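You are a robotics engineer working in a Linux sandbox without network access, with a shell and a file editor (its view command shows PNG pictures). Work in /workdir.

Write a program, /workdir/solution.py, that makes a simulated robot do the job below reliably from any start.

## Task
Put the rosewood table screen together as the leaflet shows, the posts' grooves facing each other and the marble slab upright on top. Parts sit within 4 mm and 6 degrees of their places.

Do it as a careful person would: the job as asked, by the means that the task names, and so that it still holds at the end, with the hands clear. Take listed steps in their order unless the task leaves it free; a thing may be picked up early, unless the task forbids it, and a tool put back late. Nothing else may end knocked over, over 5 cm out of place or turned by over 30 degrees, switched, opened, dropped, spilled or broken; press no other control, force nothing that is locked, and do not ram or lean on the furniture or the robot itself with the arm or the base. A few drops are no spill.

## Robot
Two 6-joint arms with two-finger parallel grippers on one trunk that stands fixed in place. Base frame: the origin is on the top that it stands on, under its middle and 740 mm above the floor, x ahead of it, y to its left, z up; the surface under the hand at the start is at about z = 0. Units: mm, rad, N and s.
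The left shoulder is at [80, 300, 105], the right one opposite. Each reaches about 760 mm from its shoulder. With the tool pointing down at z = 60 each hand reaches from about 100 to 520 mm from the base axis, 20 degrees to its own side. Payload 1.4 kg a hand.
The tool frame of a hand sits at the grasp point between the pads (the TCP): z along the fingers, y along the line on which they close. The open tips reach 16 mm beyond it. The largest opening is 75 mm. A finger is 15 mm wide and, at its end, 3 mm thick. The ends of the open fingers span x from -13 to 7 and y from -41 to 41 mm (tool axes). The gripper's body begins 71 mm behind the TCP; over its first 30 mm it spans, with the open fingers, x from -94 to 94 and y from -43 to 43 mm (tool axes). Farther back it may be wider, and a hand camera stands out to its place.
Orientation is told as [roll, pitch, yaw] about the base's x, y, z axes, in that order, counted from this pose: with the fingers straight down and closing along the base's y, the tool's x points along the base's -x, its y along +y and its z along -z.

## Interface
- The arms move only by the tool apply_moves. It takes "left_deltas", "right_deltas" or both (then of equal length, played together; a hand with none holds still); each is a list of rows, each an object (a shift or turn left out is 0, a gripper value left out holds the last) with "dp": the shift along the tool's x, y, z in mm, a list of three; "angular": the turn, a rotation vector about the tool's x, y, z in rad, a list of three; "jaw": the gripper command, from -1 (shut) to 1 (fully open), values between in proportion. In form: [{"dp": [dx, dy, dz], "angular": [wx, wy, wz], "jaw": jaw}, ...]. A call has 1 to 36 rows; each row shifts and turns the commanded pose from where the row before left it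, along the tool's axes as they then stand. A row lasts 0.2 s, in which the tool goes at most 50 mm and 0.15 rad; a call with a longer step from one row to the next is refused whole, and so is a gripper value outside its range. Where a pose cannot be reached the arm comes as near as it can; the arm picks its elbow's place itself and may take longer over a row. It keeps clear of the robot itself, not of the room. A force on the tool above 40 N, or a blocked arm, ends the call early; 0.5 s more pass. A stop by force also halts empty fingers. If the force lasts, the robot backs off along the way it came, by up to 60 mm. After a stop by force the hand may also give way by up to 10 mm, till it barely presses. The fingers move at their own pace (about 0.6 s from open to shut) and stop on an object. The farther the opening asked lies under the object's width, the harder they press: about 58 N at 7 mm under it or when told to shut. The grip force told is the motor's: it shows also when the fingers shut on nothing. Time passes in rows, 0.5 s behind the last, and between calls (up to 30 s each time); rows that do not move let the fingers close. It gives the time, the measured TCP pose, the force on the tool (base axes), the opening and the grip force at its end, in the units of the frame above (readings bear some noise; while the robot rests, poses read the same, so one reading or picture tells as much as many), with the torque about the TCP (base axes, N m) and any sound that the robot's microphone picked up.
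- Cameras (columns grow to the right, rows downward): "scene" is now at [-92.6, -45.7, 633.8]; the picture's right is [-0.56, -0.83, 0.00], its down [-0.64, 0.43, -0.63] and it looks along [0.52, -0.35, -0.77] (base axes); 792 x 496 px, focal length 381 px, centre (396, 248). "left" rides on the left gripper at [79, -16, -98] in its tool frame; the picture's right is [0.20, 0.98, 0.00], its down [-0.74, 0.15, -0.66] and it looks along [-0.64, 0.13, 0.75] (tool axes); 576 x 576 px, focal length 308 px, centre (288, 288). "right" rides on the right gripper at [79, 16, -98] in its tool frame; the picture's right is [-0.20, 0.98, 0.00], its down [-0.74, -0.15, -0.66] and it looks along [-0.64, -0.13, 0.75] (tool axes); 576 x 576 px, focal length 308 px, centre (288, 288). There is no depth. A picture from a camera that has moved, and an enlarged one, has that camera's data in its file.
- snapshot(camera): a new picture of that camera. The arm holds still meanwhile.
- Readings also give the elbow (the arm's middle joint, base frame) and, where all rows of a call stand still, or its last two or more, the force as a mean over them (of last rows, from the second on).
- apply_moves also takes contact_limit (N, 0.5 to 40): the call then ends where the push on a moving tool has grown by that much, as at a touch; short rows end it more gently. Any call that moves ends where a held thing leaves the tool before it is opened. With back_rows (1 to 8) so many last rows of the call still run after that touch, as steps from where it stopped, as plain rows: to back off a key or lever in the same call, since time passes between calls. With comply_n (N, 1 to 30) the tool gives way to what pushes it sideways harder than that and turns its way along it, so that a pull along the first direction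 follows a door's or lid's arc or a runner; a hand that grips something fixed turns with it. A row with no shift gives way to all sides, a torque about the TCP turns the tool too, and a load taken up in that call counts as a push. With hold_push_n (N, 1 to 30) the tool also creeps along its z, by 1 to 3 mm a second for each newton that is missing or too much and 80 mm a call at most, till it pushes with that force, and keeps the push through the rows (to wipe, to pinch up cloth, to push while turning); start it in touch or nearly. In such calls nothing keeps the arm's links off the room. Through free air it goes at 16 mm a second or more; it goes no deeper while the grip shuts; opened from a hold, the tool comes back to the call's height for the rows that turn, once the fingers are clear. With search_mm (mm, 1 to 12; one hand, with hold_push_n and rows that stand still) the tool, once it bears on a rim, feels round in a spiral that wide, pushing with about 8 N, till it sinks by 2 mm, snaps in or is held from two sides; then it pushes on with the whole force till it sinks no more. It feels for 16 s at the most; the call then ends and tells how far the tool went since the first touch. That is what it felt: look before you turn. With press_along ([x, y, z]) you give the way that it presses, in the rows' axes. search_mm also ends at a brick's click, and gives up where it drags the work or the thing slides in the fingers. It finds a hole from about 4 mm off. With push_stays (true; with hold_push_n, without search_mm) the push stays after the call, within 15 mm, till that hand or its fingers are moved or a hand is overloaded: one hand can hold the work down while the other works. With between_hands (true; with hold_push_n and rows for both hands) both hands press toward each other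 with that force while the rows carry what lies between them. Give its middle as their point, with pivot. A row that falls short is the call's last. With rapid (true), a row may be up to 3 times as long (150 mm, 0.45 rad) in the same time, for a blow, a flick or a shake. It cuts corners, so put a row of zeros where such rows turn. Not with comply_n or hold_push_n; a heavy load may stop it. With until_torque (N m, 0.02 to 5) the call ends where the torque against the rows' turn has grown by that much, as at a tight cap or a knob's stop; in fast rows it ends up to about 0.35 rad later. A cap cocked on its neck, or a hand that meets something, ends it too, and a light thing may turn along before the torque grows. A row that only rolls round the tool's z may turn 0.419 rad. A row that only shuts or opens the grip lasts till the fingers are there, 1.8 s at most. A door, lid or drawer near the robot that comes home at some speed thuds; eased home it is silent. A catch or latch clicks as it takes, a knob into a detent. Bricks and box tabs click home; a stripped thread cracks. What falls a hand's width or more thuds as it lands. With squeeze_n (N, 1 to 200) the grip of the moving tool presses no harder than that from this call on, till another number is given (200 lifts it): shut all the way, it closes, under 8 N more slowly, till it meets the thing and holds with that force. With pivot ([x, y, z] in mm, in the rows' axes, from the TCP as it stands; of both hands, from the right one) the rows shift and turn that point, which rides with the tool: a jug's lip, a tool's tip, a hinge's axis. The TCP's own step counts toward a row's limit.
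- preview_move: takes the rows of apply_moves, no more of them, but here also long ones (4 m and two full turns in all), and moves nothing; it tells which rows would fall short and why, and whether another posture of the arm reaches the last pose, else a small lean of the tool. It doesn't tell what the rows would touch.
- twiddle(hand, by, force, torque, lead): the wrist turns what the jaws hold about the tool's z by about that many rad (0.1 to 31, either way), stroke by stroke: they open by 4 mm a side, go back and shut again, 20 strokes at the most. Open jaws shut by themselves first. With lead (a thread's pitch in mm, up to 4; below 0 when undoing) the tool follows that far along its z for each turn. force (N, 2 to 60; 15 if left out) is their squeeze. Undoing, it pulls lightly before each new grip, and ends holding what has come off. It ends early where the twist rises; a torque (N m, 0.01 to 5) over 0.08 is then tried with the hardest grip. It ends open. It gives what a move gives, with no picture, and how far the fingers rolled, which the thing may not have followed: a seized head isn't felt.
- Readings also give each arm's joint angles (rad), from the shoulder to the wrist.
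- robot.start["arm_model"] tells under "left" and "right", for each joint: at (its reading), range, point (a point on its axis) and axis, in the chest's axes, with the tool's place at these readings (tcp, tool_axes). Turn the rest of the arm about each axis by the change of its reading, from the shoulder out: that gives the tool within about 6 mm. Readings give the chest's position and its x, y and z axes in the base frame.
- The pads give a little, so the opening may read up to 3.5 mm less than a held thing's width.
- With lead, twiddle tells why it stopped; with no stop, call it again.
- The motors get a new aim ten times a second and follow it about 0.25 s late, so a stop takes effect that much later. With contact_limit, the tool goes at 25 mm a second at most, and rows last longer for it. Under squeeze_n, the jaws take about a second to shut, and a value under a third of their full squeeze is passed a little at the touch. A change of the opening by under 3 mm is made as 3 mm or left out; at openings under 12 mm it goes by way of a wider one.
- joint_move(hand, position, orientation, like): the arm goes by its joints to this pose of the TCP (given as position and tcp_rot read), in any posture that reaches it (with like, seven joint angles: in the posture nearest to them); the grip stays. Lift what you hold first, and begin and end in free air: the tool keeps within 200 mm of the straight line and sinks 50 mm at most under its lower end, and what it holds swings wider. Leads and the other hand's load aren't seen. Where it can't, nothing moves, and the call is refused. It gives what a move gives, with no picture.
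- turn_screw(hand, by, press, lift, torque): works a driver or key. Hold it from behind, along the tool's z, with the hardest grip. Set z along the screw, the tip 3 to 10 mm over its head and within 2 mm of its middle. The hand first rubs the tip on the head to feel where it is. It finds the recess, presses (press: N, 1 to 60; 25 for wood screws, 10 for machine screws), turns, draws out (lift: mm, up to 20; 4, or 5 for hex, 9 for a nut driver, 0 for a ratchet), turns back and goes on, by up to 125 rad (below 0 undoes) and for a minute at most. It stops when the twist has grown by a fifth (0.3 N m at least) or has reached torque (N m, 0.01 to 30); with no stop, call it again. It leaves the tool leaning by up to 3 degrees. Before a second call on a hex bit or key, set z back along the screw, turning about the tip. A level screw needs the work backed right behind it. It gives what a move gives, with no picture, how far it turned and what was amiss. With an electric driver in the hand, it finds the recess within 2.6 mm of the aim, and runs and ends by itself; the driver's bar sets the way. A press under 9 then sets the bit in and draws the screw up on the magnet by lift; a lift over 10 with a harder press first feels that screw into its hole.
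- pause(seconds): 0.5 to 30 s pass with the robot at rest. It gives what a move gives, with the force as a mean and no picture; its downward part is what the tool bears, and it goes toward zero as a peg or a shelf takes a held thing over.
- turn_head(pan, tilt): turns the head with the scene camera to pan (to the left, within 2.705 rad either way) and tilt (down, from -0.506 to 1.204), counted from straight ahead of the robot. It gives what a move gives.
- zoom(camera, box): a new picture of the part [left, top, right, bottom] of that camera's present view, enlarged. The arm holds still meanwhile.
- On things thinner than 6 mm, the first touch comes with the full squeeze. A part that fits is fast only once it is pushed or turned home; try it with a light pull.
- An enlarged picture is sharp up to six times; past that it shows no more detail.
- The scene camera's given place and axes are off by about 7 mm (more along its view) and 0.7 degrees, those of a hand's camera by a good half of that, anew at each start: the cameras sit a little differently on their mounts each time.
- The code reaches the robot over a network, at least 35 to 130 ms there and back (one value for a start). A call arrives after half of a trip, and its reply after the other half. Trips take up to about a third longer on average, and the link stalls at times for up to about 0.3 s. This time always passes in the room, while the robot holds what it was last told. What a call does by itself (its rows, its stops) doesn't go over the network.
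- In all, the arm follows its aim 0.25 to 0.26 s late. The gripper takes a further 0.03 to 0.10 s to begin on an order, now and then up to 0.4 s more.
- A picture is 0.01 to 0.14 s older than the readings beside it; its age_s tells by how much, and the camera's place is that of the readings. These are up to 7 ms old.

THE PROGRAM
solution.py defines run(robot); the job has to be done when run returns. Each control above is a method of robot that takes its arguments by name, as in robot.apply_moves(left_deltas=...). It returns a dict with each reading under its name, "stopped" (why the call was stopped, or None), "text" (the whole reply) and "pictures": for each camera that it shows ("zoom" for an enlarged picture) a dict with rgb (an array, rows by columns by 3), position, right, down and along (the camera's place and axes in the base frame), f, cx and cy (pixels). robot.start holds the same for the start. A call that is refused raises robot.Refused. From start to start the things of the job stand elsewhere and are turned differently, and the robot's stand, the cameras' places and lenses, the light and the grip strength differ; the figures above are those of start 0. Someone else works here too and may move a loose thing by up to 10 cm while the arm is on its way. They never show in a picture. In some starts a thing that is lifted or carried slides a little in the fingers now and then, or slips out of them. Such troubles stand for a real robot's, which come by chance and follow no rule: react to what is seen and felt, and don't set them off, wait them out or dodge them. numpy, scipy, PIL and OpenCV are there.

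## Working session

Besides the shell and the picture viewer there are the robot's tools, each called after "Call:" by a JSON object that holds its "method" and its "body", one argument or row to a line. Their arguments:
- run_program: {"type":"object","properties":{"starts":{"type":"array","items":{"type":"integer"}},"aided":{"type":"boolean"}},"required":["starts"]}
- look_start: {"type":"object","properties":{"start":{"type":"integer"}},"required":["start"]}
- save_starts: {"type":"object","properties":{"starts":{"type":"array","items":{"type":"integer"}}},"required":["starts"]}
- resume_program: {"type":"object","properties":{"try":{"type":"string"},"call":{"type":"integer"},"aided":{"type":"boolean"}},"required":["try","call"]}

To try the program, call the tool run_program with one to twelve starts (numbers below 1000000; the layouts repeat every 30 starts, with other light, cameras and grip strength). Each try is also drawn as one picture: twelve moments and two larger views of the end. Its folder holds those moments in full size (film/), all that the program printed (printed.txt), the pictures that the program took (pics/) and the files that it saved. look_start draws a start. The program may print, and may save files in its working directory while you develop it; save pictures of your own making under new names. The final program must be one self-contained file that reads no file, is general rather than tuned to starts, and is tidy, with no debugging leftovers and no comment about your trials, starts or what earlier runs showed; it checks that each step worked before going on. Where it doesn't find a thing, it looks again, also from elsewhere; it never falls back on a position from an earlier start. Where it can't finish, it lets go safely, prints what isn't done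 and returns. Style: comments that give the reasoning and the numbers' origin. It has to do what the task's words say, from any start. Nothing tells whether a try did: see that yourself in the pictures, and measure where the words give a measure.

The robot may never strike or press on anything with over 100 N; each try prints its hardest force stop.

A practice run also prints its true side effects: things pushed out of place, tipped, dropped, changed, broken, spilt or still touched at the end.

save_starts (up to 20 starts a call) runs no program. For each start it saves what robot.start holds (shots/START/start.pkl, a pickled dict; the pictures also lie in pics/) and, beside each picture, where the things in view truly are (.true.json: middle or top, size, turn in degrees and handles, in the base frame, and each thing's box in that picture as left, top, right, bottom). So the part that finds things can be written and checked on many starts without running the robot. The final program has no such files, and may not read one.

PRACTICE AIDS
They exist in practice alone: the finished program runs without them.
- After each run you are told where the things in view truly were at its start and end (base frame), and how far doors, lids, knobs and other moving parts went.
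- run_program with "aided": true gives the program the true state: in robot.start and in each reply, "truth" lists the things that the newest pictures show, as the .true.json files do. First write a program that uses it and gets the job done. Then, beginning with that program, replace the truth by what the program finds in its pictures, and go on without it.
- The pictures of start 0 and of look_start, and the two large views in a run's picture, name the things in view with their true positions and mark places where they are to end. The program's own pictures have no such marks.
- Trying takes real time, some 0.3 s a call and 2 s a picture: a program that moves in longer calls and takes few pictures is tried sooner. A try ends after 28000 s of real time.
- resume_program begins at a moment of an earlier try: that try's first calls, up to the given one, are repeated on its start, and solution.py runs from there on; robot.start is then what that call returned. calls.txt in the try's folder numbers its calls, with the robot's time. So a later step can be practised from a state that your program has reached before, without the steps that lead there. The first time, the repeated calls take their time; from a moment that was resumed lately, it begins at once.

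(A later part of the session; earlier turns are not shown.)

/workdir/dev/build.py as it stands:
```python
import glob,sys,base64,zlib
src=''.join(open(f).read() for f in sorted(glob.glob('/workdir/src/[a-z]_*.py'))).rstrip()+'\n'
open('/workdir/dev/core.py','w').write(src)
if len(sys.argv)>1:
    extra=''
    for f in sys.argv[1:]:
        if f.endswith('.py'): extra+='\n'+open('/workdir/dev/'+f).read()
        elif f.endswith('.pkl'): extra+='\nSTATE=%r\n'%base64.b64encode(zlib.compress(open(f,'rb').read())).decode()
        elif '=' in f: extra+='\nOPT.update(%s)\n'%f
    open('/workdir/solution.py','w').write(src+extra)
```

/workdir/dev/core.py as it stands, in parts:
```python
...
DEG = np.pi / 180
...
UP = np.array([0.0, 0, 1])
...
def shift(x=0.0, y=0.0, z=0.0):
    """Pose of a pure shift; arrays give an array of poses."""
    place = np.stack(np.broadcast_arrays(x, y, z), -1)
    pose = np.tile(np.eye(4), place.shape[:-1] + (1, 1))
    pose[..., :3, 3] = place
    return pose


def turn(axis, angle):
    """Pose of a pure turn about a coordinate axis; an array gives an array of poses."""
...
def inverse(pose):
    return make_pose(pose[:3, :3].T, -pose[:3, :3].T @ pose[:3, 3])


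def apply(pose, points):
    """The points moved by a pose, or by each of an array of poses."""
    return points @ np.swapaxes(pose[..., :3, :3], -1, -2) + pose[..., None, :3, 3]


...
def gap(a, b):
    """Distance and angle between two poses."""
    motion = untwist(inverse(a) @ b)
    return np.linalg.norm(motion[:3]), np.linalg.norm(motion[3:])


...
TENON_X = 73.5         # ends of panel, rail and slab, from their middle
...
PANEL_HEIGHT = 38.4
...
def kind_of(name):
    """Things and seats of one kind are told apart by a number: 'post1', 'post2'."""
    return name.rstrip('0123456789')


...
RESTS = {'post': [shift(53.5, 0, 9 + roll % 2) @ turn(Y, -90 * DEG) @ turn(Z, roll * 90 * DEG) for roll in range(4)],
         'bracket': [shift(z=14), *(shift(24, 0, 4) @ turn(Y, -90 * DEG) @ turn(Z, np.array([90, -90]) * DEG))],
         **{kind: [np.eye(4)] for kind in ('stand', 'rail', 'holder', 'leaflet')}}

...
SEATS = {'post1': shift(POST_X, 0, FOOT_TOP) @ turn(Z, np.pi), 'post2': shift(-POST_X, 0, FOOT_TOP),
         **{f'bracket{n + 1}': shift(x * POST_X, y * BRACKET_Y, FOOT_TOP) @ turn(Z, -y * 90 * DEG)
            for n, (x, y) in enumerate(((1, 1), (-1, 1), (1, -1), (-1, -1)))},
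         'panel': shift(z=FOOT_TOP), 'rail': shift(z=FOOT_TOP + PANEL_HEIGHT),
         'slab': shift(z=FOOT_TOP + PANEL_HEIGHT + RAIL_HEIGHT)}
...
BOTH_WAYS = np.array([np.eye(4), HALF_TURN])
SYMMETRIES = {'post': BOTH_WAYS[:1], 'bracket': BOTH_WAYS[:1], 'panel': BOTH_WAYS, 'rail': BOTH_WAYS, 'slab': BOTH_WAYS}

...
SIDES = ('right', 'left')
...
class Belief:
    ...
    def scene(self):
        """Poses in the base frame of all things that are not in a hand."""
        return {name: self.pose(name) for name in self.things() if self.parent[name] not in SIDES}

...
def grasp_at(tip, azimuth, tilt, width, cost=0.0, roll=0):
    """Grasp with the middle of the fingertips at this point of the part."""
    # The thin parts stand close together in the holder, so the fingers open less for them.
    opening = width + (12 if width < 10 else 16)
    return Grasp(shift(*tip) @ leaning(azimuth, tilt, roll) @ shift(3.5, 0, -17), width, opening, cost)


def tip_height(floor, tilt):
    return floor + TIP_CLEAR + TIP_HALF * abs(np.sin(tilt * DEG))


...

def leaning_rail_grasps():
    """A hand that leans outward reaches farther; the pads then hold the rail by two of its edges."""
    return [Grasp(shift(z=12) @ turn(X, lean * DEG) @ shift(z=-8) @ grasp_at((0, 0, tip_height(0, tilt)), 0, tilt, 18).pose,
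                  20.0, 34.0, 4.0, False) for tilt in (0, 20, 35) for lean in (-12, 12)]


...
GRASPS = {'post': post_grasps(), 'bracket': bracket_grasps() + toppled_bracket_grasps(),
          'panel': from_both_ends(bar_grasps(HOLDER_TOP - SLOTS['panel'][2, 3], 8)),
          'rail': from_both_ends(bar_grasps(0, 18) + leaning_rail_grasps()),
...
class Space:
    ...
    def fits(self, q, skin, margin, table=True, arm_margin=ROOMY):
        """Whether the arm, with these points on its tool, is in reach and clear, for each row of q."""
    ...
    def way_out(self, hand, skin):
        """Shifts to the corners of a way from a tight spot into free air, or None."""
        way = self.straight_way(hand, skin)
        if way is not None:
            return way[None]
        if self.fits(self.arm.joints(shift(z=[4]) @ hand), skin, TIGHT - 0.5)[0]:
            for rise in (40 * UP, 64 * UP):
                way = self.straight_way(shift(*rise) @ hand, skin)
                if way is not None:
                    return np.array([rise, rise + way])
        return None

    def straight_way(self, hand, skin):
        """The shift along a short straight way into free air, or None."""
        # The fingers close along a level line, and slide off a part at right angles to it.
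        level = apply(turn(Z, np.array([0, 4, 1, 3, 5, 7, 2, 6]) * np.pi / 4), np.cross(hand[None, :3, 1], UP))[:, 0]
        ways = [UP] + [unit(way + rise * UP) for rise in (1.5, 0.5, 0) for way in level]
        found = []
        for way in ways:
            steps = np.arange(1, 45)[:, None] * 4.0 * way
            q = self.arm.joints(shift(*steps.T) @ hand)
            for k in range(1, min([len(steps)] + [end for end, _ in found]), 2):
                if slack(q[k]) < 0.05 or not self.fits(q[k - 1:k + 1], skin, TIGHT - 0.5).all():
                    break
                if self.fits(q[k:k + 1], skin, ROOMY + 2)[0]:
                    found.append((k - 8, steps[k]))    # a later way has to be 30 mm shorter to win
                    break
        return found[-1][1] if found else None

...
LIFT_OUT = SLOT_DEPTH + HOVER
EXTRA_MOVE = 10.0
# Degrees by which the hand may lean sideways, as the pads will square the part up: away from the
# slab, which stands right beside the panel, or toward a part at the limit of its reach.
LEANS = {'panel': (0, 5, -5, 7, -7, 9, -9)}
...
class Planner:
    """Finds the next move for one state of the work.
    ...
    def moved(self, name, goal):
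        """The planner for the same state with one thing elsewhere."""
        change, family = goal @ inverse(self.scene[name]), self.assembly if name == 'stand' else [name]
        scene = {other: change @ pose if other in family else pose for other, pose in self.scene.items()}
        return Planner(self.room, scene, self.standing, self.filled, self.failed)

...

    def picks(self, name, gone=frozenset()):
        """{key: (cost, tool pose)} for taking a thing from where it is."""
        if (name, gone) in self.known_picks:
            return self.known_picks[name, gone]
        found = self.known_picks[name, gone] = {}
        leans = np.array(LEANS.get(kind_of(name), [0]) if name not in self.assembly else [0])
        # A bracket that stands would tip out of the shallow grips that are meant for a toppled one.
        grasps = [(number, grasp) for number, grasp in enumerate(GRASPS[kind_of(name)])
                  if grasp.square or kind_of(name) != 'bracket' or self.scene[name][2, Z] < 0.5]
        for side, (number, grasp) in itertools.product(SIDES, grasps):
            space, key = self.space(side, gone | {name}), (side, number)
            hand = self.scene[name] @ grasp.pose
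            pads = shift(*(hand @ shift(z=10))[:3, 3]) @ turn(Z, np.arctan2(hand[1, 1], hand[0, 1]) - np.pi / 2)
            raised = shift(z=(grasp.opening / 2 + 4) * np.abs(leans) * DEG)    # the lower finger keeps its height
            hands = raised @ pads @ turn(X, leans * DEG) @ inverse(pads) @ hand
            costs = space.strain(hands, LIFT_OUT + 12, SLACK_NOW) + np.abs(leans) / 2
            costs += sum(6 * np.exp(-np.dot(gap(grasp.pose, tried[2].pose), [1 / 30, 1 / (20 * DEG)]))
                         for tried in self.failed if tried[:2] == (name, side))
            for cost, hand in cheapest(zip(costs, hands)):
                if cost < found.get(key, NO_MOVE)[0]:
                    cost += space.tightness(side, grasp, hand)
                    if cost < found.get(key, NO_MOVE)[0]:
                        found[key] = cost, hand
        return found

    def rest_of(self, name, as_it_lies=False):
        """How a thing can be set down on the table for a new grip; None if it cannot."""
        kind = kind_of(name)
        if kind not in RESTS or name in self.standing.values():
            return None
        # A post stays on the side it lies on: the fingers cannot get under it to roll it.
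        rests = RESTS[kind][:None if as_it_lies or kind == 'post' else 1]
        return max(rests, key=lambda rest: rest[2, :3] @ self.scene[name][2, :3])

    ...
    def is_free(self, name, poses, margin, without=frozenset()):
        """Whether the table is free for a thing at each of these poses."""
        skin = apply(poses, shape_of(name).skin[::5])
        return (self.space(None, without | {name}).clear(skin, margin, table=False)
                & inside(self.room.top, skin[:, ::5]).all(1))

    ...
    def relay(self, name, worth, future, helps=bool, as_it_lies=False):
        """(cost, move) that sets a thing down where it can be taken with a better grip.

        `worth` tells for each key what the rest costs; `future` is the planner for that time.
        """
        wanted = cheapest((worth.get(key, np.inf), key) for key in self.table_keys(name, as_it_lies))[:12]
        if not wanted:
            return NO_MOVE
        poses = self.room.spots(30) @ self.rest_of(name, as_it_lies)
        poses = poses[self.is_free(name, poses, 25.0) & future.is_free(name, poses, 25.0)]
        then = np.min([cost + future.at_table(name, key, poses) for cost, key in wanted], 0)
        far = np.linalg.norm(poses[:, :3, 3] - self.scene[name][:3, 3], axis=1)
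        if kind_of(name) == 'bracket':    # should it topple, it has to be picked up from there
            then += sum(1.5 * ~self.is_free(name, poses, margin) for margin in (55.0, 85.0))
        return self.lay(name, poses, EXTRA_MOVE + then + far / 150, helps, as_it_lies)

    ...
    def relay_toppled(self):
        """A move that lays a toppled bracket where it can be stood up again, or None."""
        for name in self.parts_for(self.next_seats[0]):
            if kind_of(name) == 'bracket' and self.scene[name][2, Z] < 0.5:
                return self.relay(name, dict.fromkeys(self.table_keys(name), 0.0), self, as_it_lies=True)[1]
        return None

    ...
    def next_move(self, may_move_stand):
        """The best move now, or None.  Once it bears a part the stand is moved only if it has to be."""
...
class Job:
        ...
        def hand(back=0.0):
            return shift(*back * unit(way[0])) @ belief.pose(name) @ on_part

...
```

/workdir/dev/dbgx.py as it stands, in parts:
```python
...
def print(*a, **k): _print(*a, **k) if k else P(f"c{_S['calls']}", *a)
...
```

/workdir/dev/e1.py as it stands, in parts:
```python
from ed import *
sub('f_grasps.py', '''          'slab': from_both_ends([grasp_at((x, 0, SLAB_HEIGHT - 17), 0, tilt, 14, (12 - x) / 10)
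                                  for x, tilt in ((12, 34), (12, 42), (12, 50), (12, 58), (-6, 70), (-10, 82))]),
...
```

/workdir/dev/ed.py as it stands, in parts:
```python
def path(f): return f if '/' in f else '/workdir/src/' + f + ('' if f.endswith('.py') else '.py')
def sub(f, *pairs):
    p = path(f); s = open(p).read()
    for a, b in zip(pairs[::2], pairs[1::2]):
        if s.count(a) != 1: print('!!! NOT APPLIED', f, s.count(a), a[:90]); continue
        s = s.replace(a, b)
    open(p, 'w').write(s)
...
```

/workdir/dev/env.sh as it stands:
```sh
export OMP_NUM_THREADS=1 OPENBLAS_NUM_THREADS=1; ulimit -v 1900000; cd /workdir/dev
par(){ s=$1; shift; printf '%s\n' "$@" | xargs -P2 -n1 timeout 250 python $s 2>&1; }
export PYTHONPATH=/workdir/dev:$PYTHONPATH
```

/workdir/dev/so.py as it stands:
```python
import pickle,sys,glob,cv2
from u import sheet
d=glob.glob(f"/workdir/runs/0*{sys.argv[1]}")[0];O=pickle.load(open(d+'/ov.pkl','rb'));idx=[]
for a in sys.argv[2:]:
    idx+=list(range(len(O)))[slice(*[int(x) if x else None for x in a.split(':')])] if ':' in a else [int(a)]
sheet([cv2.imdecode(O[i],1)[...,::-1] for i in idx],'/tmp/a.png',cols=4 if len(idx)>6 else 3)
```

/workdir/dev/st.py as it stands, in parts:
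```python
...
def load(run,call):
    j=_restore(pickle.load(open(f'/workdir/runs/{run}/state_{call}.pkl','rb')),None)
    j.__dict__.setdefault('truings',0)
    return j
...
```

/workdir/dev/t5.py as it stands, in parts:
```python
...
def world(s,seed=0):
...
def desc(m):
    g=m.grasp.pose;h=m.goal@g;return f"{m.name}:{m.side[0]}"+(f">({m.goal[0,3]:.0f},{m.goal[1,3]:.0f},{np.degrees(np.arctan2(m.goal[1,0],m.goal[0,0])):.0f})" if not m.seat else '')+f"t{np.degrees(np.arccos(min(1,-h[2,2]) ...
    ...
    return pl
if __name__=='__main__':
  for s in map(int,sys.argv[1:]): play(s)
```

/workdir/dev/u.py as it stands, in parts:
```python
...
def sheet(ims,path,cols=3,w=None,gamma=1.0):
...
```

```bash
cd /workdir/dev; cp -r ../src src_bak14; cat ../runs/049_start152/printed.txt; ./lg 49_start152 465 560 "line to|credit" | head -70; ls -d ../runs/*_start1 ; ls ../runs/049_start152/pics | tail -5;  ls ../runs/049_start152/film
```

```text
c482 Trouble: the right arm was stopped in row 5 (right hand): the held thing left the tool; the commanded pose is now the measured one.
c539 Trouble: not found: panel.
c592 Trouble: not found: panel.
c736 Trouble: not found: rail.
c789 Trouble: not found: rail.
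c851 Trouble: not found: rail.
c908 Trouble: not found: rail.
EXC SystemError('max troubles')
sdr> sdr> p1r> p1r* p2r p2r* b1l> b4r b1r> b1r b2r> b2r b3l> b3l* plr rlr
end calls 910 pics 332 real 1391s sim 1291s
[465] fit 169 c465 l stand True 0.44/0.45 sh0.55 f 447 [-0.3 -3.5 0.2 -0. 0. -0.6]
[465] fit 170 c465 l bracket3 True 0.59/0.60/0.59 sh0.80 f 447 [-0.1 -0.1 0.1 -0.4 -0.4 0.3]
[465] ## c465 902s plan(0s) panel:r -> panel tilt 30 drop 24
[468] jaw 20 -> 20.2
[472] fit 171 c472 r holder True 0.73/0.73 sh0.45 f 308 [-0.9 -0.1 -0.5 -0. 0.1 -0.1]
[472] fit 172 c472 r panel True 0.54/0.54/0.55 sh0.67 f 308 [-0.5 0. -0.1 0. 0.5 -0.1]
[474] fit 173 c474 r holder True 0.64/0.64 sh0.47 f 308 [0.3 0.3 -0. 0. 0. 0.1]
[474] fit 174 c474 r panel True 0.58/0.58/0.59 sh0.86 f 308 [-0.1 -0.1 0. -0. -0. -0. ]
[475] settled [-0.4 0.6 1.2] rot [-0. -0.2 0.2] F [0.4 0.2 1. ]
[477] jaw 0.0 -> 7.0
[480] fit 175 c480 r panel True 0.62/0.64/0.64 sh0.73 f 504 [0.9 -0.1 0.5 -0.1 -0.4 0.1]
[481] fit 176 c481 s post1 True 0.80/0.79/0.80/0.79 sh0.15 f 1208 [0.1 -0. -0. 0.1 0.4 -0. ]
[481] fit 177 c481 s post2 True-MOVED 0.17/0.50/0.31/0.50 sh0.22 f 1208 [0.3 1. -0. -0.5 0.3 -0.3]
[481] fit 178 c481 s stand True 0.45/0.46 sh0.24 f 1208 [0.6 -0.8 0.1 -0. -0. -0.5]
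[482] ## STOP apply_moves stopped in row 5 (right hand): the held thing left the tool; the commanded pose is now the measured one
[482] ## c482 Trouble: the right arm was stopped in row 5 (right hand): the held thing left the tool; the commanded pose is now the measured one.
[483] jaw 12.0 -> 12.0
[485] ## take stock
[486] fit 179 c486 s holder True 0.60/0.58 sh0.65 f 996 [0.6 -0.8 -0.1 -0. -0. 0.6]
[487] fit 180 c487 s stand True 0.46/0.46 sh0.77 f 1217 [0.3 -0.2 0.1 0. -0. 0. ]
[488] fit 181 c488 s rail True 0.80/0.81 sh1.00 f 1710 [0.7 0.4 -0. -0. -0. 0. ]
[493] fit 182 c493 s panel id 0.20 sh1.00 f 1679 [-1.9 1.4 -1. -21.2 -4. 4.5]
[494] fit 183 c494 s panel id 0.22 sh0.35 f 1720 [5.8 3.1 -35.8 -2. 0.1 -1. ]
[498] fit 184 c498 r holder True 0.63/0.61 sh0.38 f 308 [-2.4 0.6 -0.5 -0. 0.2 -0. ]
[498] fit 185 c498 r stand True 0.49/0.49 sh0.63 f 308 [-0.8 0.8 0.7 0. 0. -0.2]
[499] fit 186 c499 r panel id 0.35 sh0.42 f 1184 [-1.4 -1. -12.2 -8.8 3.3 -1.7]
[500] fit 187 c500 r panel id 0.06 sh0.38 f 1090 [-0. -0.4 19.8 0.2 0. 0.1]
[505] fit 188 c505 l holder True 0.69/0.70 sh0.69 f 308 [2.9 0.7 -0.3 0.1 -0.2 0.1]
[505] fit 189 c505 l stand True 0.58/0.58 sh0.13 f 308 [1.3 0.2 -0.7 -0.1 -0.1 -0.1]
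[505] fit 190 c505 l rail True 0.82/0.82 sh0.52 f 308 [-2.2 0.6 0.6 -0.1 -0. -0.1]
[506] fit 191 c506 l panel id 0.24 sh0.65 f 987 [-1.5 -2.1 8.8 12.3 -2.9 1.3]
[507] fit 192 c507 l panel id 0.44 sh0.21 f 1531 [0. -0.1 -35.5 0.1 -0. 0. ]
[513] fit 193 c513 r holder True 0.60/0.63 sh0.42 f 308 [-0.4 -0.1 -1.4 -0.1 0.1 -0.4]
[513] fit 194 c513 r stand None 0.10/0.09 sh0.03 f 308 [-0.1 0.6 0.1 0. 0. 0.2]
[514] fit 195 c514 r panel id 0.36 sh0.29 f 1070 [-2.9 0. -14.5 -1.9 4.4 -1.1]
[520] fit 196 c520 r holder True 0.84/0.81 sh0.11 f 308 [-0.5 0.7 1.3 0.1 0.1 0. ]
[520] fit 197 c520 r stand True 0.59/0.59 sh0.64 f 308 [0.8 0.1 0.1 0. 0.1 0.2]
[520] fit 198 c520 r rail True 0.88/0.88 sh0.46 f 308 [-0.2 -0. -0. 0. 0. -0.2]
[522] fit 199 c522 r panel id 0.42 sh0.83 f 879 [0. 0.2 -33.2 0. -0. -0.1]
[525] fit 200 c525 r rail True-MOVED 0.55/0.61 sh0.16 f 308 [1.3 -6.4 0. -0. -0. -4.7]
[530] fit 201 c530 r holder True 0.78/0.78 sh0.32 f 308 [-2.1 -0.2 -0. 0. 0.1 0.3]
[530] fit 202 c530 r stand True 0.52/0.52 sh0.62 f 308 [0.1 -0.1 -0.1 0. 0. 0.1]
[532] fit 203 c532 r panel id 0.24 sh0.83 f 653 [-0. 0.2 -30.4 -0.2 0. 0. ]
[537] fit 204 c537 l holder True 0.67/0.68 sh0.61 f 308 [-0.1 -1. -0.3 -0. 0. -0.1]
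[537] fit 205 c537 l stand True 0.53/0.53 sh0.39 f 308 [0.4 -0.3 0.2 -0. 0.1 -0.1]
[537] fit 206 c537 l rail True 0.84/0.84 sh0.71 f 308 [-1.3 6. -0.3 0. -0.1 4.8]
[538] fit 207 c538 l panel id 0.25 sh0.63 f 699 [1.7 -3.9 8.2 15. 1.6 -0.8]
[539] fit 208 c539 l panel id 0.37 sh0.34 f 1117 [-0. -0.1 -34.8 0.1 0. -0. ]
[539] ## c539 Trouble: not found: panel.
[541] ## take stock
[544] fit 209 c544 s holder True 0.60/0.60 sh0.69 f 1113 [0.8 -0.4 -0. -0. -0. 0. ]
[545] fit 210 c545 s stand True 0.48/0.49 sh0.75 f 1136 [0. 0.5 0.1 0. -0. -0.1]
[550] fit 211 c550 s rail id 0.80 sh1.00 f 1710 [3.7 -1.1 -0.3 -0. 0. 1.1]
[551] fit 212 c551 s panel id 0.21 sh1.00 f 1686 [-1.9 1.3 -1.5 -21.1 -4.1 4.4]
[552] fit 213 c552 s panel id 0.22 sh0.38 f 1710 [4.7 2.7 -30.6 -1.6 -0. -0.6]
[556] fit 214 c556 r holder True 0.75/0.75 sh0.52 f 308 [0.9 0.2 -0.1 -0. -0.2 -0.1]
[556] fit 215 c556 r stand True 0.38/0.38 sh0.15 f 308 [-0.2 -0.1 0.1 0.1 0. 0. ]
[557] fit 216 c557 r panel id 0.17 sh0.59 f 987 [0.9 1.7 3.1 -14.9 4.5 -3.6]
../runs/002_start1
../runs/019_start1
../runs/020_start1
958_right.png
959_zoom.json
959_zoom.png
960_zoom.json
960_zoom.png
00_0s.png
01_68s.png
02_174s.png
03_273s.png
04_530s.png
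05_773s.png
06_891s.png
07_1021s.png
08_1090s.png
09_1161s.png
10_1232s.png
11_1291s.png
```

View /workdir/runs/049_start152/film.png

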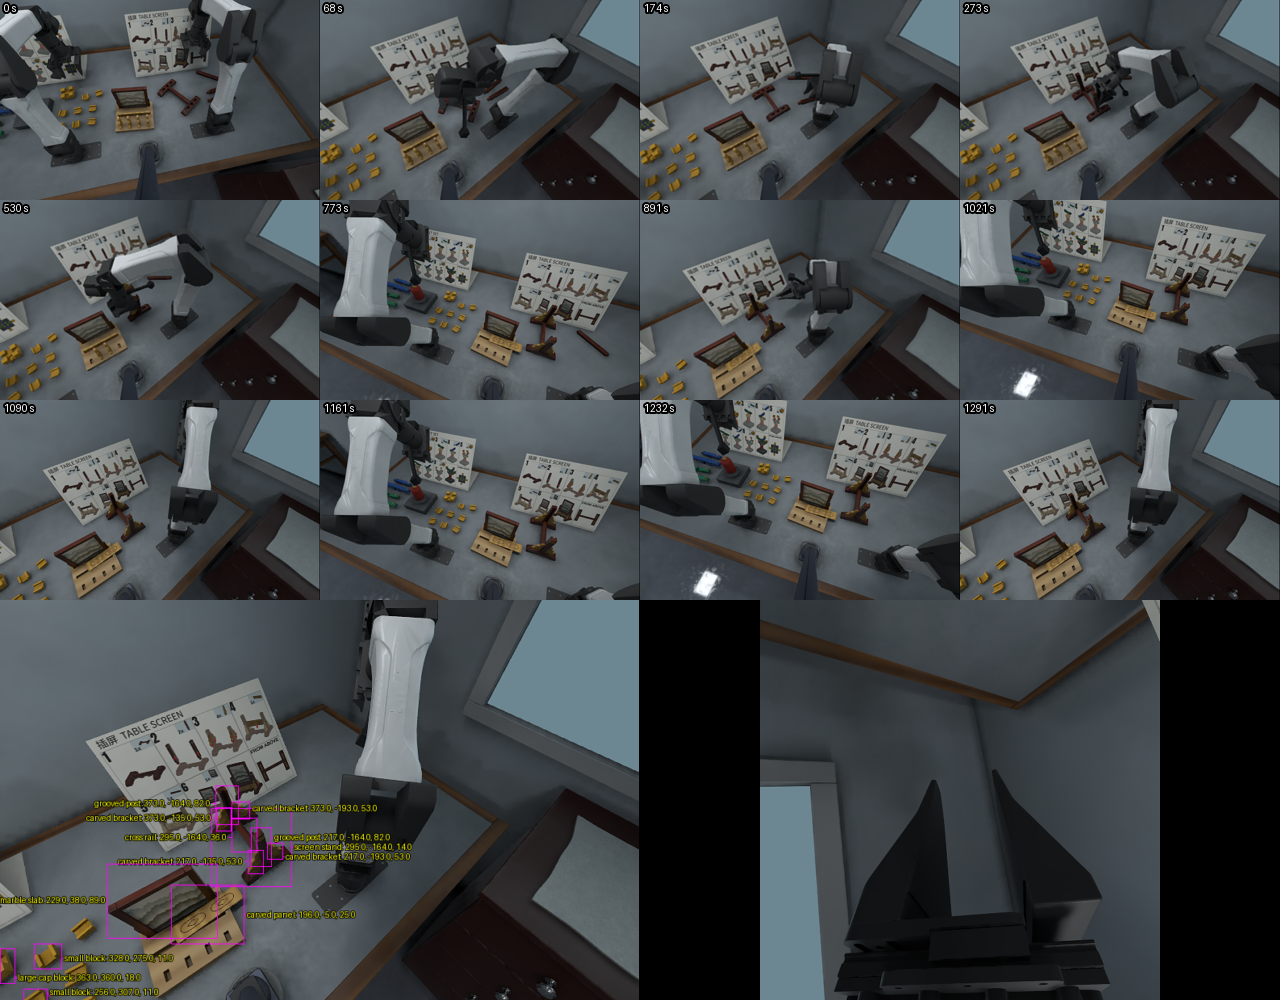

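```bash
cd /workdir/runs; grep -H "held thing left" */log.txt | grep STOP | cut -c1-110; echo; grep -l "held thing left" */printed.txt | wc -l; cat 020_start1/printed.txt | cut -c1-200 | head
```

```text
019_start1/log.txt:[408] ## STOP apply_moves stopped in row 4 (right hand): the held thing left the tool; the 
022_start15/log.txt:[83] ## STOP apply_moves stopped in row 1 (right hand): the held thing left the tool; the 
023_start7/log.txt:[84] ## STOP apply_moves stopped in row 9 (right hand): the held thing left the tool; the c
023_start7/log.txt:[390] ## STOP apply_moves stopped in row 7 (right hand): the held thing left the tool; the 
025_start35/log.txt:[418] ## STOP apply_moves stopped in row 2 (right hand): the held thing left the tool; the
025_start35/log.txt:[444] ## STOP apply_moves stopped in row 9 (right hand): the held thing left the tool; the
026_start47/log.txt:[58] ## STOP apply_moves stopped in row 10 (right hand): the held thing left the tool; the
026_start47/log.txt:[209] ## STOP apply_moves stopped in row 6 (right hand): the held thing left the tool; the
039_start97/log.txt:[125] ## STOP apply_moves stopped in row 9 (right hand): the held thing left the tool; the
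044_start117/log.txt:[242] ## STOP apply_moves stopped in row 9 (right hand): the held thing left the tool; th
044_start97/log.txt:[73] ## STOP apply_moves stopped in row 1 (right hand): the held thing left the tool; the 
049_start152/log.txt:[482] ## STOP apply_moves stopped in row 5 (right hand): the held thing left the tool; th
049_start153/log.txt:[113] ## STOP apply_moves stopped in row 8 (right hand): the held thing left the tool; th
049_start159/log.txt:[193] ## STOP apply_moves stopped in row 7 (right hand): the held thing left the tool; th

11
r z 333 d [-1.  3.  6.  7.  5.  6.] bias [ 3.  2. -3.  0. -2. -2.]
r z 265 d [ 4. 12.  3.  6.  5.  6.] bias [-1. -1. -2.  0.  3.  1.]
r z 212 d [ 7. 16. 11. 16. 11.  7.] bias [ 2.  9. -1. 16.  7.  0.]
```

```bash
cd /workdir/dev; . ./env.sh; python - <<'E'
from PIL import Image
a=Image.open('/workdir/runs/049_start152/pics/493_zoom.png'); print(a.size)
b=Image.open('/workdir/runs/049_start152/pics/499_zoom.png'); print(b.size)
W=Image.new('RGB',(a.width+b.width,max(a.height,b.height)));W.paste(a,(0,0));W.paste(b,(a.width,0));W.save('/tmp/a.png')
E
```

```text
Traceback (most recent call last):
  File "<stdin>", line 2, in <module>
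FileNotFoundError: [Errno 2] No such file or directory: '/workdir/runs/049_start152/pics/493_zoom.png'
```

View /tmp/a.png

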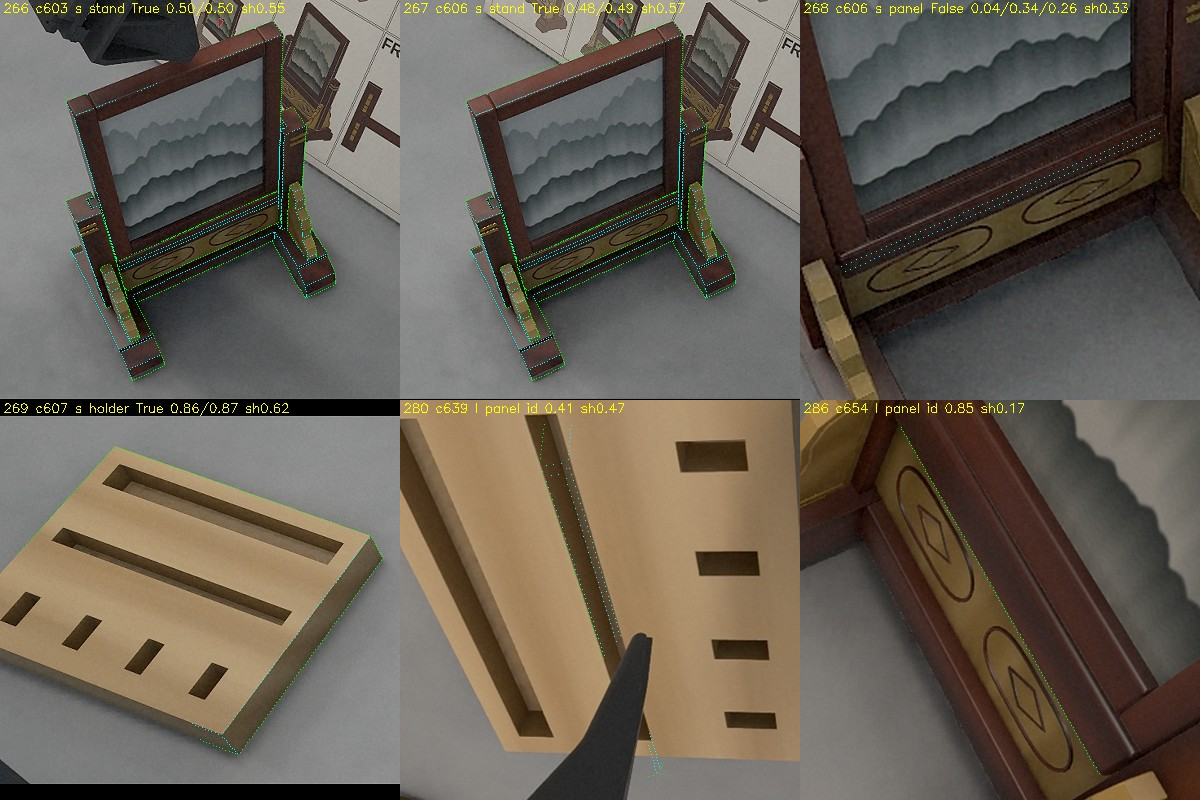

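```bash
cd /workdir/dev; . ./env.sh; ls ../runs/049_start152/pics | grep -E "^(49[0-9]|50[0-9]|51[0-9]|52[0-9]|53[0-9]|54[0-9])_.*png" | tr '\n' ' '; sed -n 492,500p ../runs/049_start152/calls.txt | cut -c1-150; python so.py 49_start152 182 186 191 195 199 207; cat u.py | head -40
```

```text
490_zoom.png 492_zoom.png 495_zoom.png 496_zoom.png 509_zoom.png 516_right.png 518_right.png 524_zoom.png 525_zoom.png 531_zoom.png 532_zoom.png 533_zoom.png 535_scene.png 537_scene.png 538_zoom.png 539_zoom.png 543_right.png 544_zoom.png 545_zoom.png 492 775.3 s snapshot
493 775.4 s zoom
494 775.6 s zoom
495 780.5 s apply_moves
496 781.7 s apply_moves
497 782.5 s joint_move
498 782.6 s snapshot
499 783.2 s zoom
500 783.4 s zoom
import cv2, numpy as np
def sheet(ims,path,cols=3,w=None,gamma=1.0):
    ims=[np.asarray(i) for i in ims]
    if w: ims=[cv2.resize(i,(w,int(i.shape[0]*w/i.shape[1])),interpolation=cv2.INTER_AREA) for i in ims]
    H=max(i.shape[0] for i in ims);W=max(i.shape[1] for i in ims);rows=(len(ims)+cols-1)//cols
    o=np.zeros((H*rows,W*cols,3),np.uint8)
    for k,i in enumerate(ims): o[k//cols*H:k//cols*H+i.shape[0],k%cols*W:k%cols*W+i.shape[1]]=i
    if gamma!=1: o=(255*(o/255.)**gamma).astype(np.uint8)
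    cv2.imwrite(path,o[...,::-1])
```

View /tmp/a.png

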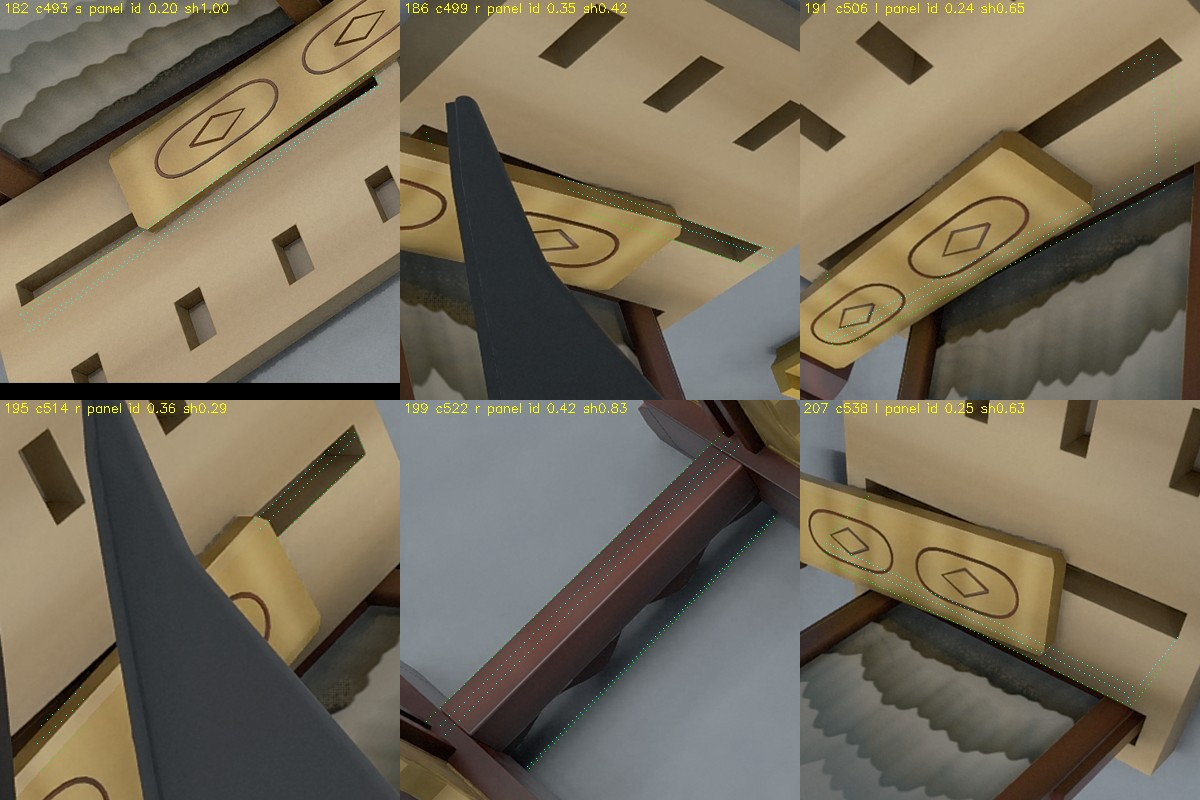

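```bash
cd /workdir/dev; . ./env.sh; cat ed.py; cat > e14.py <<'E'
import sys; sys.path.insert(0,'/workdir/dev')
from ed import *
sub('b_parts', """         **{kind: [np.eye(4)] for kind in ('stand', 'rail', 'holder', 'leaflet')}}""",
"""         'panel': [np.eye(4), shift(0, PANEL_HEIGHT / 2, 4) @ turn(X, 90 * DEG)],
         **{kind: [np.eye(4)] for kind in ('stand', 'rail', 'holder', 'leaflet')}}""")
sub('f_grasps', """def leaning_rail_grasps():""", '''def flat_panel_grasps():
    """By the long edges.  The hand then has to be level to put the panel in, with one finger under it."""
    grasps = [grasp_at((end * x, 0, tip_height(0, tilt)), 90 - 90 * end, tilt, PANEL_HEIGHT, abs(x) / 30)
              for tilt in (-15, 0, 15, 30) for x in (-48, -24, 0, 24, 48) for end in (1, -1)]
    return [grasp._replace(pose=inverse(RESTS['panel'][1]) @ grasp.pose) for grasp in grasps]


def leaning_rail_grasps():''',
"""SLOTS['panel'][2, 3], 8)),""", """SLOTS['panel'][2, 3], 8)) + flat_panel_grasps(),""")
sub('g_plan', '''        way = self.straight_way(hand, skin)
        if way is not None:
            return way[None]
        if self.fits(''', '''        if abs(hand[2, Y]) > 0.9:    # one finger is under the part, and is drawn out first
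            way = self.straight_way(hand @ shift(z=-20), skin)
            return None if way is None else np.array([0 * way, way]) - 20 * hand[:3, Z]
        way = self.straight_way(hand, skin)
        if way is not None:
            return way[None]
        if self.fits(''',
'''        # The fingers close along a level line, and slide off a part at right angles to it.
        level = apply(turn(Z, np.array([0, 4, 1, 3, 5, 7, 2, 6]) * np.pi / 4), np.cross(hand[None, :3, 1], UP))[:, 0]
''', '''        # Fingers that close along a level line slide off a part at right angles to it.
        across = hand[None, :3, X if abs(hand[2, Y]) > 0.9 else Y]
        level = apply(turn(Z, np.array([0, 4, 1, 3, 5, 7, 2, 6]) * np.pi / 4), np.cross(across, UP))[:, 0]
''',
'''        leans = np.array(LEANS.get(kind_of(name), [0]) if name not in self.assembly else [0])
''', '''        lies = self.scene[name][2, Z] < 0.7
        leans = np.array([0] if lies or name in self.assembly else LEANS.get(kind_of(name), [0]))
''',
'''                  if grasp.square or kind_of(name) != 'bracket' or self.scene[name][2, Z] < 0.5]
''', '''                  if grasp.square or kind_of(name) != 'bracket' or lies]
''',
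'''        if kind not in RESTS or name in self.standing.values():
            return None
        # A post stays on the side it lies on: the fingers cannot get under it to roll it.
        rests = RESTS[kind][:None if as_it_lies or kind == 'post' else 1]
''', '''        if kind not in RESTS or name in self.standing.values() or kind == 'panel' and self.scene[name][2, Z] > 0.7:
            return None
        # A post or a panel stays on the side it lies on: the fingers cannot get under it to roll it.
        rests = RESTS[kind][:None if as_it_lies or kind in ('post', 'panel') else 1]
''')
E
python e14.py && python build.py && cat > t17.py <<'E'
# offline: panel dropped flat somewhere; can the planner finish?
import time,sys,pickle,os
from t5 import *
def before_panel(s):
    f=f'/tmp/bp_{s}.pkl'
    P,room=world(s)
    if os.path.exists(f): return (*pickle.load(open(f,'rb')),room)
    standing={};filled=set();n=0
    while len(filled)<6:
        pl=Planner(room,P,standing,filled,[]);m=pl.next_move(n<4)
        P,n=advance(pl,P,m,standing,filled,n)
    pickle.dump((P,standing,filled),open(f,'wb'));return P,standing,filled,room
def advance(pl,P,m,standing,filled,n):
    if m.name=='stand': return pl.moved('stand',m.goal).scene,n+1
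    P={**P,m.name:m.goal}
    if m.seat:
        standing[m.seat]=m.name;L=inverse(P['stand'])@m.goal
        if min(gap(L,SEATS[m.seat]@y)[1] for y in SYMMETRIES[kind_of(m.name)])<.1: filled.add(m.seat)
    return P,n
def go(s,seed):
    P,standing,filled,room=before_panel(s);rnd=np.random.default_rng(seed)
    pl=Planner(room,P,standing,filled,[]);spots=room.spots(20)@RESTS['panel'][1]
    mid=(P['holder'][:2,3]+P['stand'][:2,3])/2
    spots=spots[np.linalg.norm(spots[:,:2,3]-mid,axis=1)<170];spots=spots[pl.is_free('panel',spots,12.0)]
    P={**P,'panel':spots[rnd.integers(len(spots))]};out=[];t=time.time();n=0
    for it in range(9):
        if len(filled)==9: break
        pl=Planner(room,P,standing,filled,[]);m=pl.next_move(n<4)
        if m is None: out.append('STUCK');break
        out.append(desc(m));P,n=advance(pl,P,m,standing,filled,n)
    print(s,'%.0fs'%(time.time()-t),' '.join(out).replace('stand','S'),flush=True)
if __name__=='__main__':
    for s in map(int,sys.argv[1:]): go(s,0)
E
ls ../shots | tr '\n' ' '; (timeout 560 python t17.py 0 1 2 3 4 5 > /tmp/o1.txt 2>&1 & timeout 560 python t17.py 6 7 8 9 10 11 > /tmp/o2.txt 2>&1; wait); cat /tmp/o1.txt /tmp/o2.txt
```

```text
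def path(f): return f if '/' in f else '/workdir/src/' + f + ('' if f.endswith('.py') else '.py')
def sub(f, *pairs):
    p = path(f); s = open(p).read()
    for a, b in zip(pairs[::2], pairs[1::2]):
        if s.count(a) != 1: print('!!! NOT APPLIED', f, s.count(a), a[:90]); continue
        s = s.replace(a, b)
    open(p, 'w').write(s)
def between(f, start, end, new):
    p = path(f); s = open(p).read(); a = s.index(start); b = s.index(end, a) if end else len(s)
    open(p, 'w').write(s[:a] + new + s[b:])
0 1 10 11 12 13 14 15 16 17 18 19 2 20 21 22 23 24 25 26 27 28 29 3 4 5 6 7 8 9 0 3s STUCK
1 1s panel:lt90d24 rail:rt30 slab:rt58
2 29s rail:r>(340,-400,-60)t0 rail:r>(340,-400,-120)t0 rail:r>(340,-460,-165)t15 STUCK
3 8s rail:r>(310,-250,-15)t8 S:l>(320,-160,165)t44 panel:lt90d24 rail:rt30 slab:rt70
4 51s S:r>(308,-243,-178)t44 S:l>(320,-280,-165)t44 S:l>(320,-280,-165)t44 S:l>(320,-280,-165)t44 S:l>(320,-280,-165)t44 S:l>(320,-280,-165)t44 S:l>(320,-280,-150)t44 panel:lt90d24 rail:rt30
5 1s panel:lt90d32 rail:rt30 slab:lt70
6 6s S:r>(440,-500,-45)t44 panel:rt90d24 STUCK
7 6s S:r>(380,-260,-15)t44 panel:r>(389,-15,-105)t15 panel:lt90d24 rail:rt22 slab:rt50
8 4s S:l>(280,-300,0)t52 panel:lt90d24 rail:rt30 slab:rt50
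9 27s rail:r>(370,-280,180)t15 rail:r>(400,-310,75)t0 rail:r>(370,-280,0)t0 rail:r>(400,-310,75)t0 rail:r>(370,-280,0)t0 rail:r>(400,-310,75)t0 rail:r>(370,-280,0)t0 rail:r>(400,-310,75)t0 rail:r>(370,-280,0)t0
10 3s STUCK
11 9s S:r>(260,-60,-30)t44 panel:lt90d32 rail:r>(160,-130,150)t8 rail:lt30 slab:lt50
```

```bash
cd /workdir/dev; . ./env.sh; cp src_bak14/*.py ../src/; cat > e14.py <<'E'
import sys; sys.path.insert(0,'/workdir/dev')
from ed import *
sub('b_parts', """         **{kind: [np.eye(4)] for kind in ('stand', 'rail', 'holder', 'leaflet')}}""",
"""         'panel': [shift(-PANEL_HEIGHT / 2, 0, TENON_X) @ turn(Y, 90 * DEG),
                   shift(0, PANEL_HEIGHT / 2, 4) @ turn(X, 90 * DEG), np.eye(4)],
         **{kind: [np.eye(4)] for kind in ('stand', 'rail', 'holder', 'leaflet')}}""",
"""SYMMETRIES = {""", """# The panel's carving is the same upside down, too, which matters only once it has fallen over.
PANEL_TURNS = [end @ shift(z=PANEL_HEIGHT / 2) @ turn(X, angle) @ shift(z=-PANEL_HEIGHT / 2)
               for angle in (0, np.pi) for end in BOTH_WAYS]
SYMMETRIES = {""")
sub('f_grasps', """def leaning_rail_grasps():""", '''def flat_panel_grasps():
    """By the long edges, to stand it on end; from there it can be taken by its faces."""
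    grasps = [grasp_at((x, 0, tip_height(0, tilt)), 0, tilt, PANEL_HEIGHT, abs(x) / 60, roll)
              for tilt in (0, 35, 45, 55) for x in (0, -30, -60) for roll in (0, 180)]
    return [grasp._replace(pose=inverse(RESTS['panel'][1]) @ grasp.pose, square=False) for grasp in grasps]


def leaning_rail_grasps():''',
"""SLOTS['panel'][2, 3], 8)),""", """SLOTS['panel'][2, 3], 8)) + flat_panel_grasps(),""")
sub('g_plan', '''        leans = np.array(LEANS.get(kind_of(name), [0]) if name not in self.assembly else [0])
''', '''        toppled = self.toppled(name)
        leans = np.array([0] if toppled or name in self.assembly else LEANS.get(kind_of(name), [0]))
        poses = self.scene[name] @ (PANEL_TURNS if toppled and name == 'panel' else [np.eye(4)])
''',
'''                  if grasp.square or kind_of(name) != 'bracket' or self.scene[name][2, Z] < 0.5]
        for side, (number, grasp) in itertools.product(SIDES, grasps):
''', '''                  if grasp.square or kind_of(name) not in TOPPLING or toppled]
        for side, (number, grasp), pose in itertools.product(SIDES, grasps, poses):
''',
'''            hand = self.scene[name] @ grasp.pose
            pads''', '''            hand = pose @ grasp.pose
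            pads''',
'''    def picks(self, name, gone=frozenset()):''', '''    def toppled(self, name):
        return kind_of(name) in TOPPLING and self.scene[name][2, Z] < 0.7

    def picks(self, name, gone=frozenset()):''',
'''        if kind not in RESTS or name in self.standing.values():
            return None
''', '''        if kind not in RESTS or name in self.standing.values():
            return None
        if kind == 'panel':
            return RESTS[kind][as_it_lies] if self.toppled(name) else None
''',
'''        if kind_of(name) == 'bracket':    # should it topple''', '''        if kind_of(name) in TOPPLING:    # should it topple''',
'''            if kind_of(name) == 'bracket' and self.scene[name][2, Z] < 0.5:
''', '''            if self.toppled(name):
''',
'''EXTRA_MOVE = 10.0
''', '''EXTRA_MOVE = 10.0
TOPPLING = ('bracket', 'panel')
''')
E
python e14.py && python build.py; (timeout 560 python t17.py 0 1 2 3 4 5 > /tmp/o1.txt 2>&1 & timeout 560 python t17.py 6 7 8 9 10 11 > /tmp/o2.txt 2>&1; wait); cat /tmp/o1.txt /tmp/o2.txt
```

```text
0 2s panel:r>(275,-599,75)t90 panel:rt30d24 rail:rt30 slab:rt58
1 2s panel:r>(260,-387,120)t55 panel:rt30d24 rail:rt30 slab:rt58
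2 2s panel:r>(185,-479,75)t55 panel:rt30d24 rail:rt30 slab:rt58
3 2s panel:r>(269,-130,180)t45 panel:rt30d24 rail:rt30 slab:rt70
4 2s panel:r>(275,-599,75)t90 panel:rt30d24 rail:rt30 slab:rt58
5 2s panel:r>(255,-449,105)t55 panel:rt30d24 rail:rt30 slab:lt70
6 3s panel:r>(179,-95,-165)t55 panel:rt30d24 rail:r>(370,-580,0)t37 rail:rt30 slab:rt58
7 3s STUCK
8 2s panel:r>(250,-479,90)t55 panel:rt30d24 rail:rt30 slab:rt58
9 2s panel:r>(375,-449,105)t90 panel:rt30d24 rail:rt30 slab:rt58
10 4s STUCK
11 4s panel:l>(111,85,75)t0 panel:l>(120,63,60)t55 panel:lt30d24 rail:r>(220,-100,165)t0 rail:lt30 slab:lt50
```

```bash
cd /workdir/dev; . ./env.sh; cat > v1.py <<'E'
from core import *
import json,glob
from PIL import Image
from u import sheet
def pic(f):
    d=json.load(open(f[:-4]+'.json'));d['rgb']=np.array(Image.open(f).convert('RGB'));return d
if __name__=='__main__':
  fs=sorted(f for f in glob.glob('/workdir/runs/049_start152/pics/*zoom.png') if 520<=int(f.split('/')[-1][:3])<=620)
  print(json.load(open(fs[0][:-4]+'.json')))
  ims=[]
  for f in fs[:24]:
    p=pic(f);im=cv2.resize(p['rgb'],(200,200*p['rgb'].shape[0]//p['rgb'].shape[1]));cv2.putText(im,f.split('/')[-1][:3]+' %d'%p['f'],(2,12),0,.45,(255,255,0));ims.append(im)
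  sheet(ims,'/tmp/a.png',cols=6)
E
python v1.py
```

```text
{'position': [137.1, -70.9, 151.3], 'right': [-0.9697, 0.2364, -0.0625], 'down': [0.0225, 0.3409, 0.9398], 'along': [0.2435, 0.9099, -0.3358], 'f': 504.5, 'cx': 350.2, 'cy': 471.3, 'age_s': 0.021}
```

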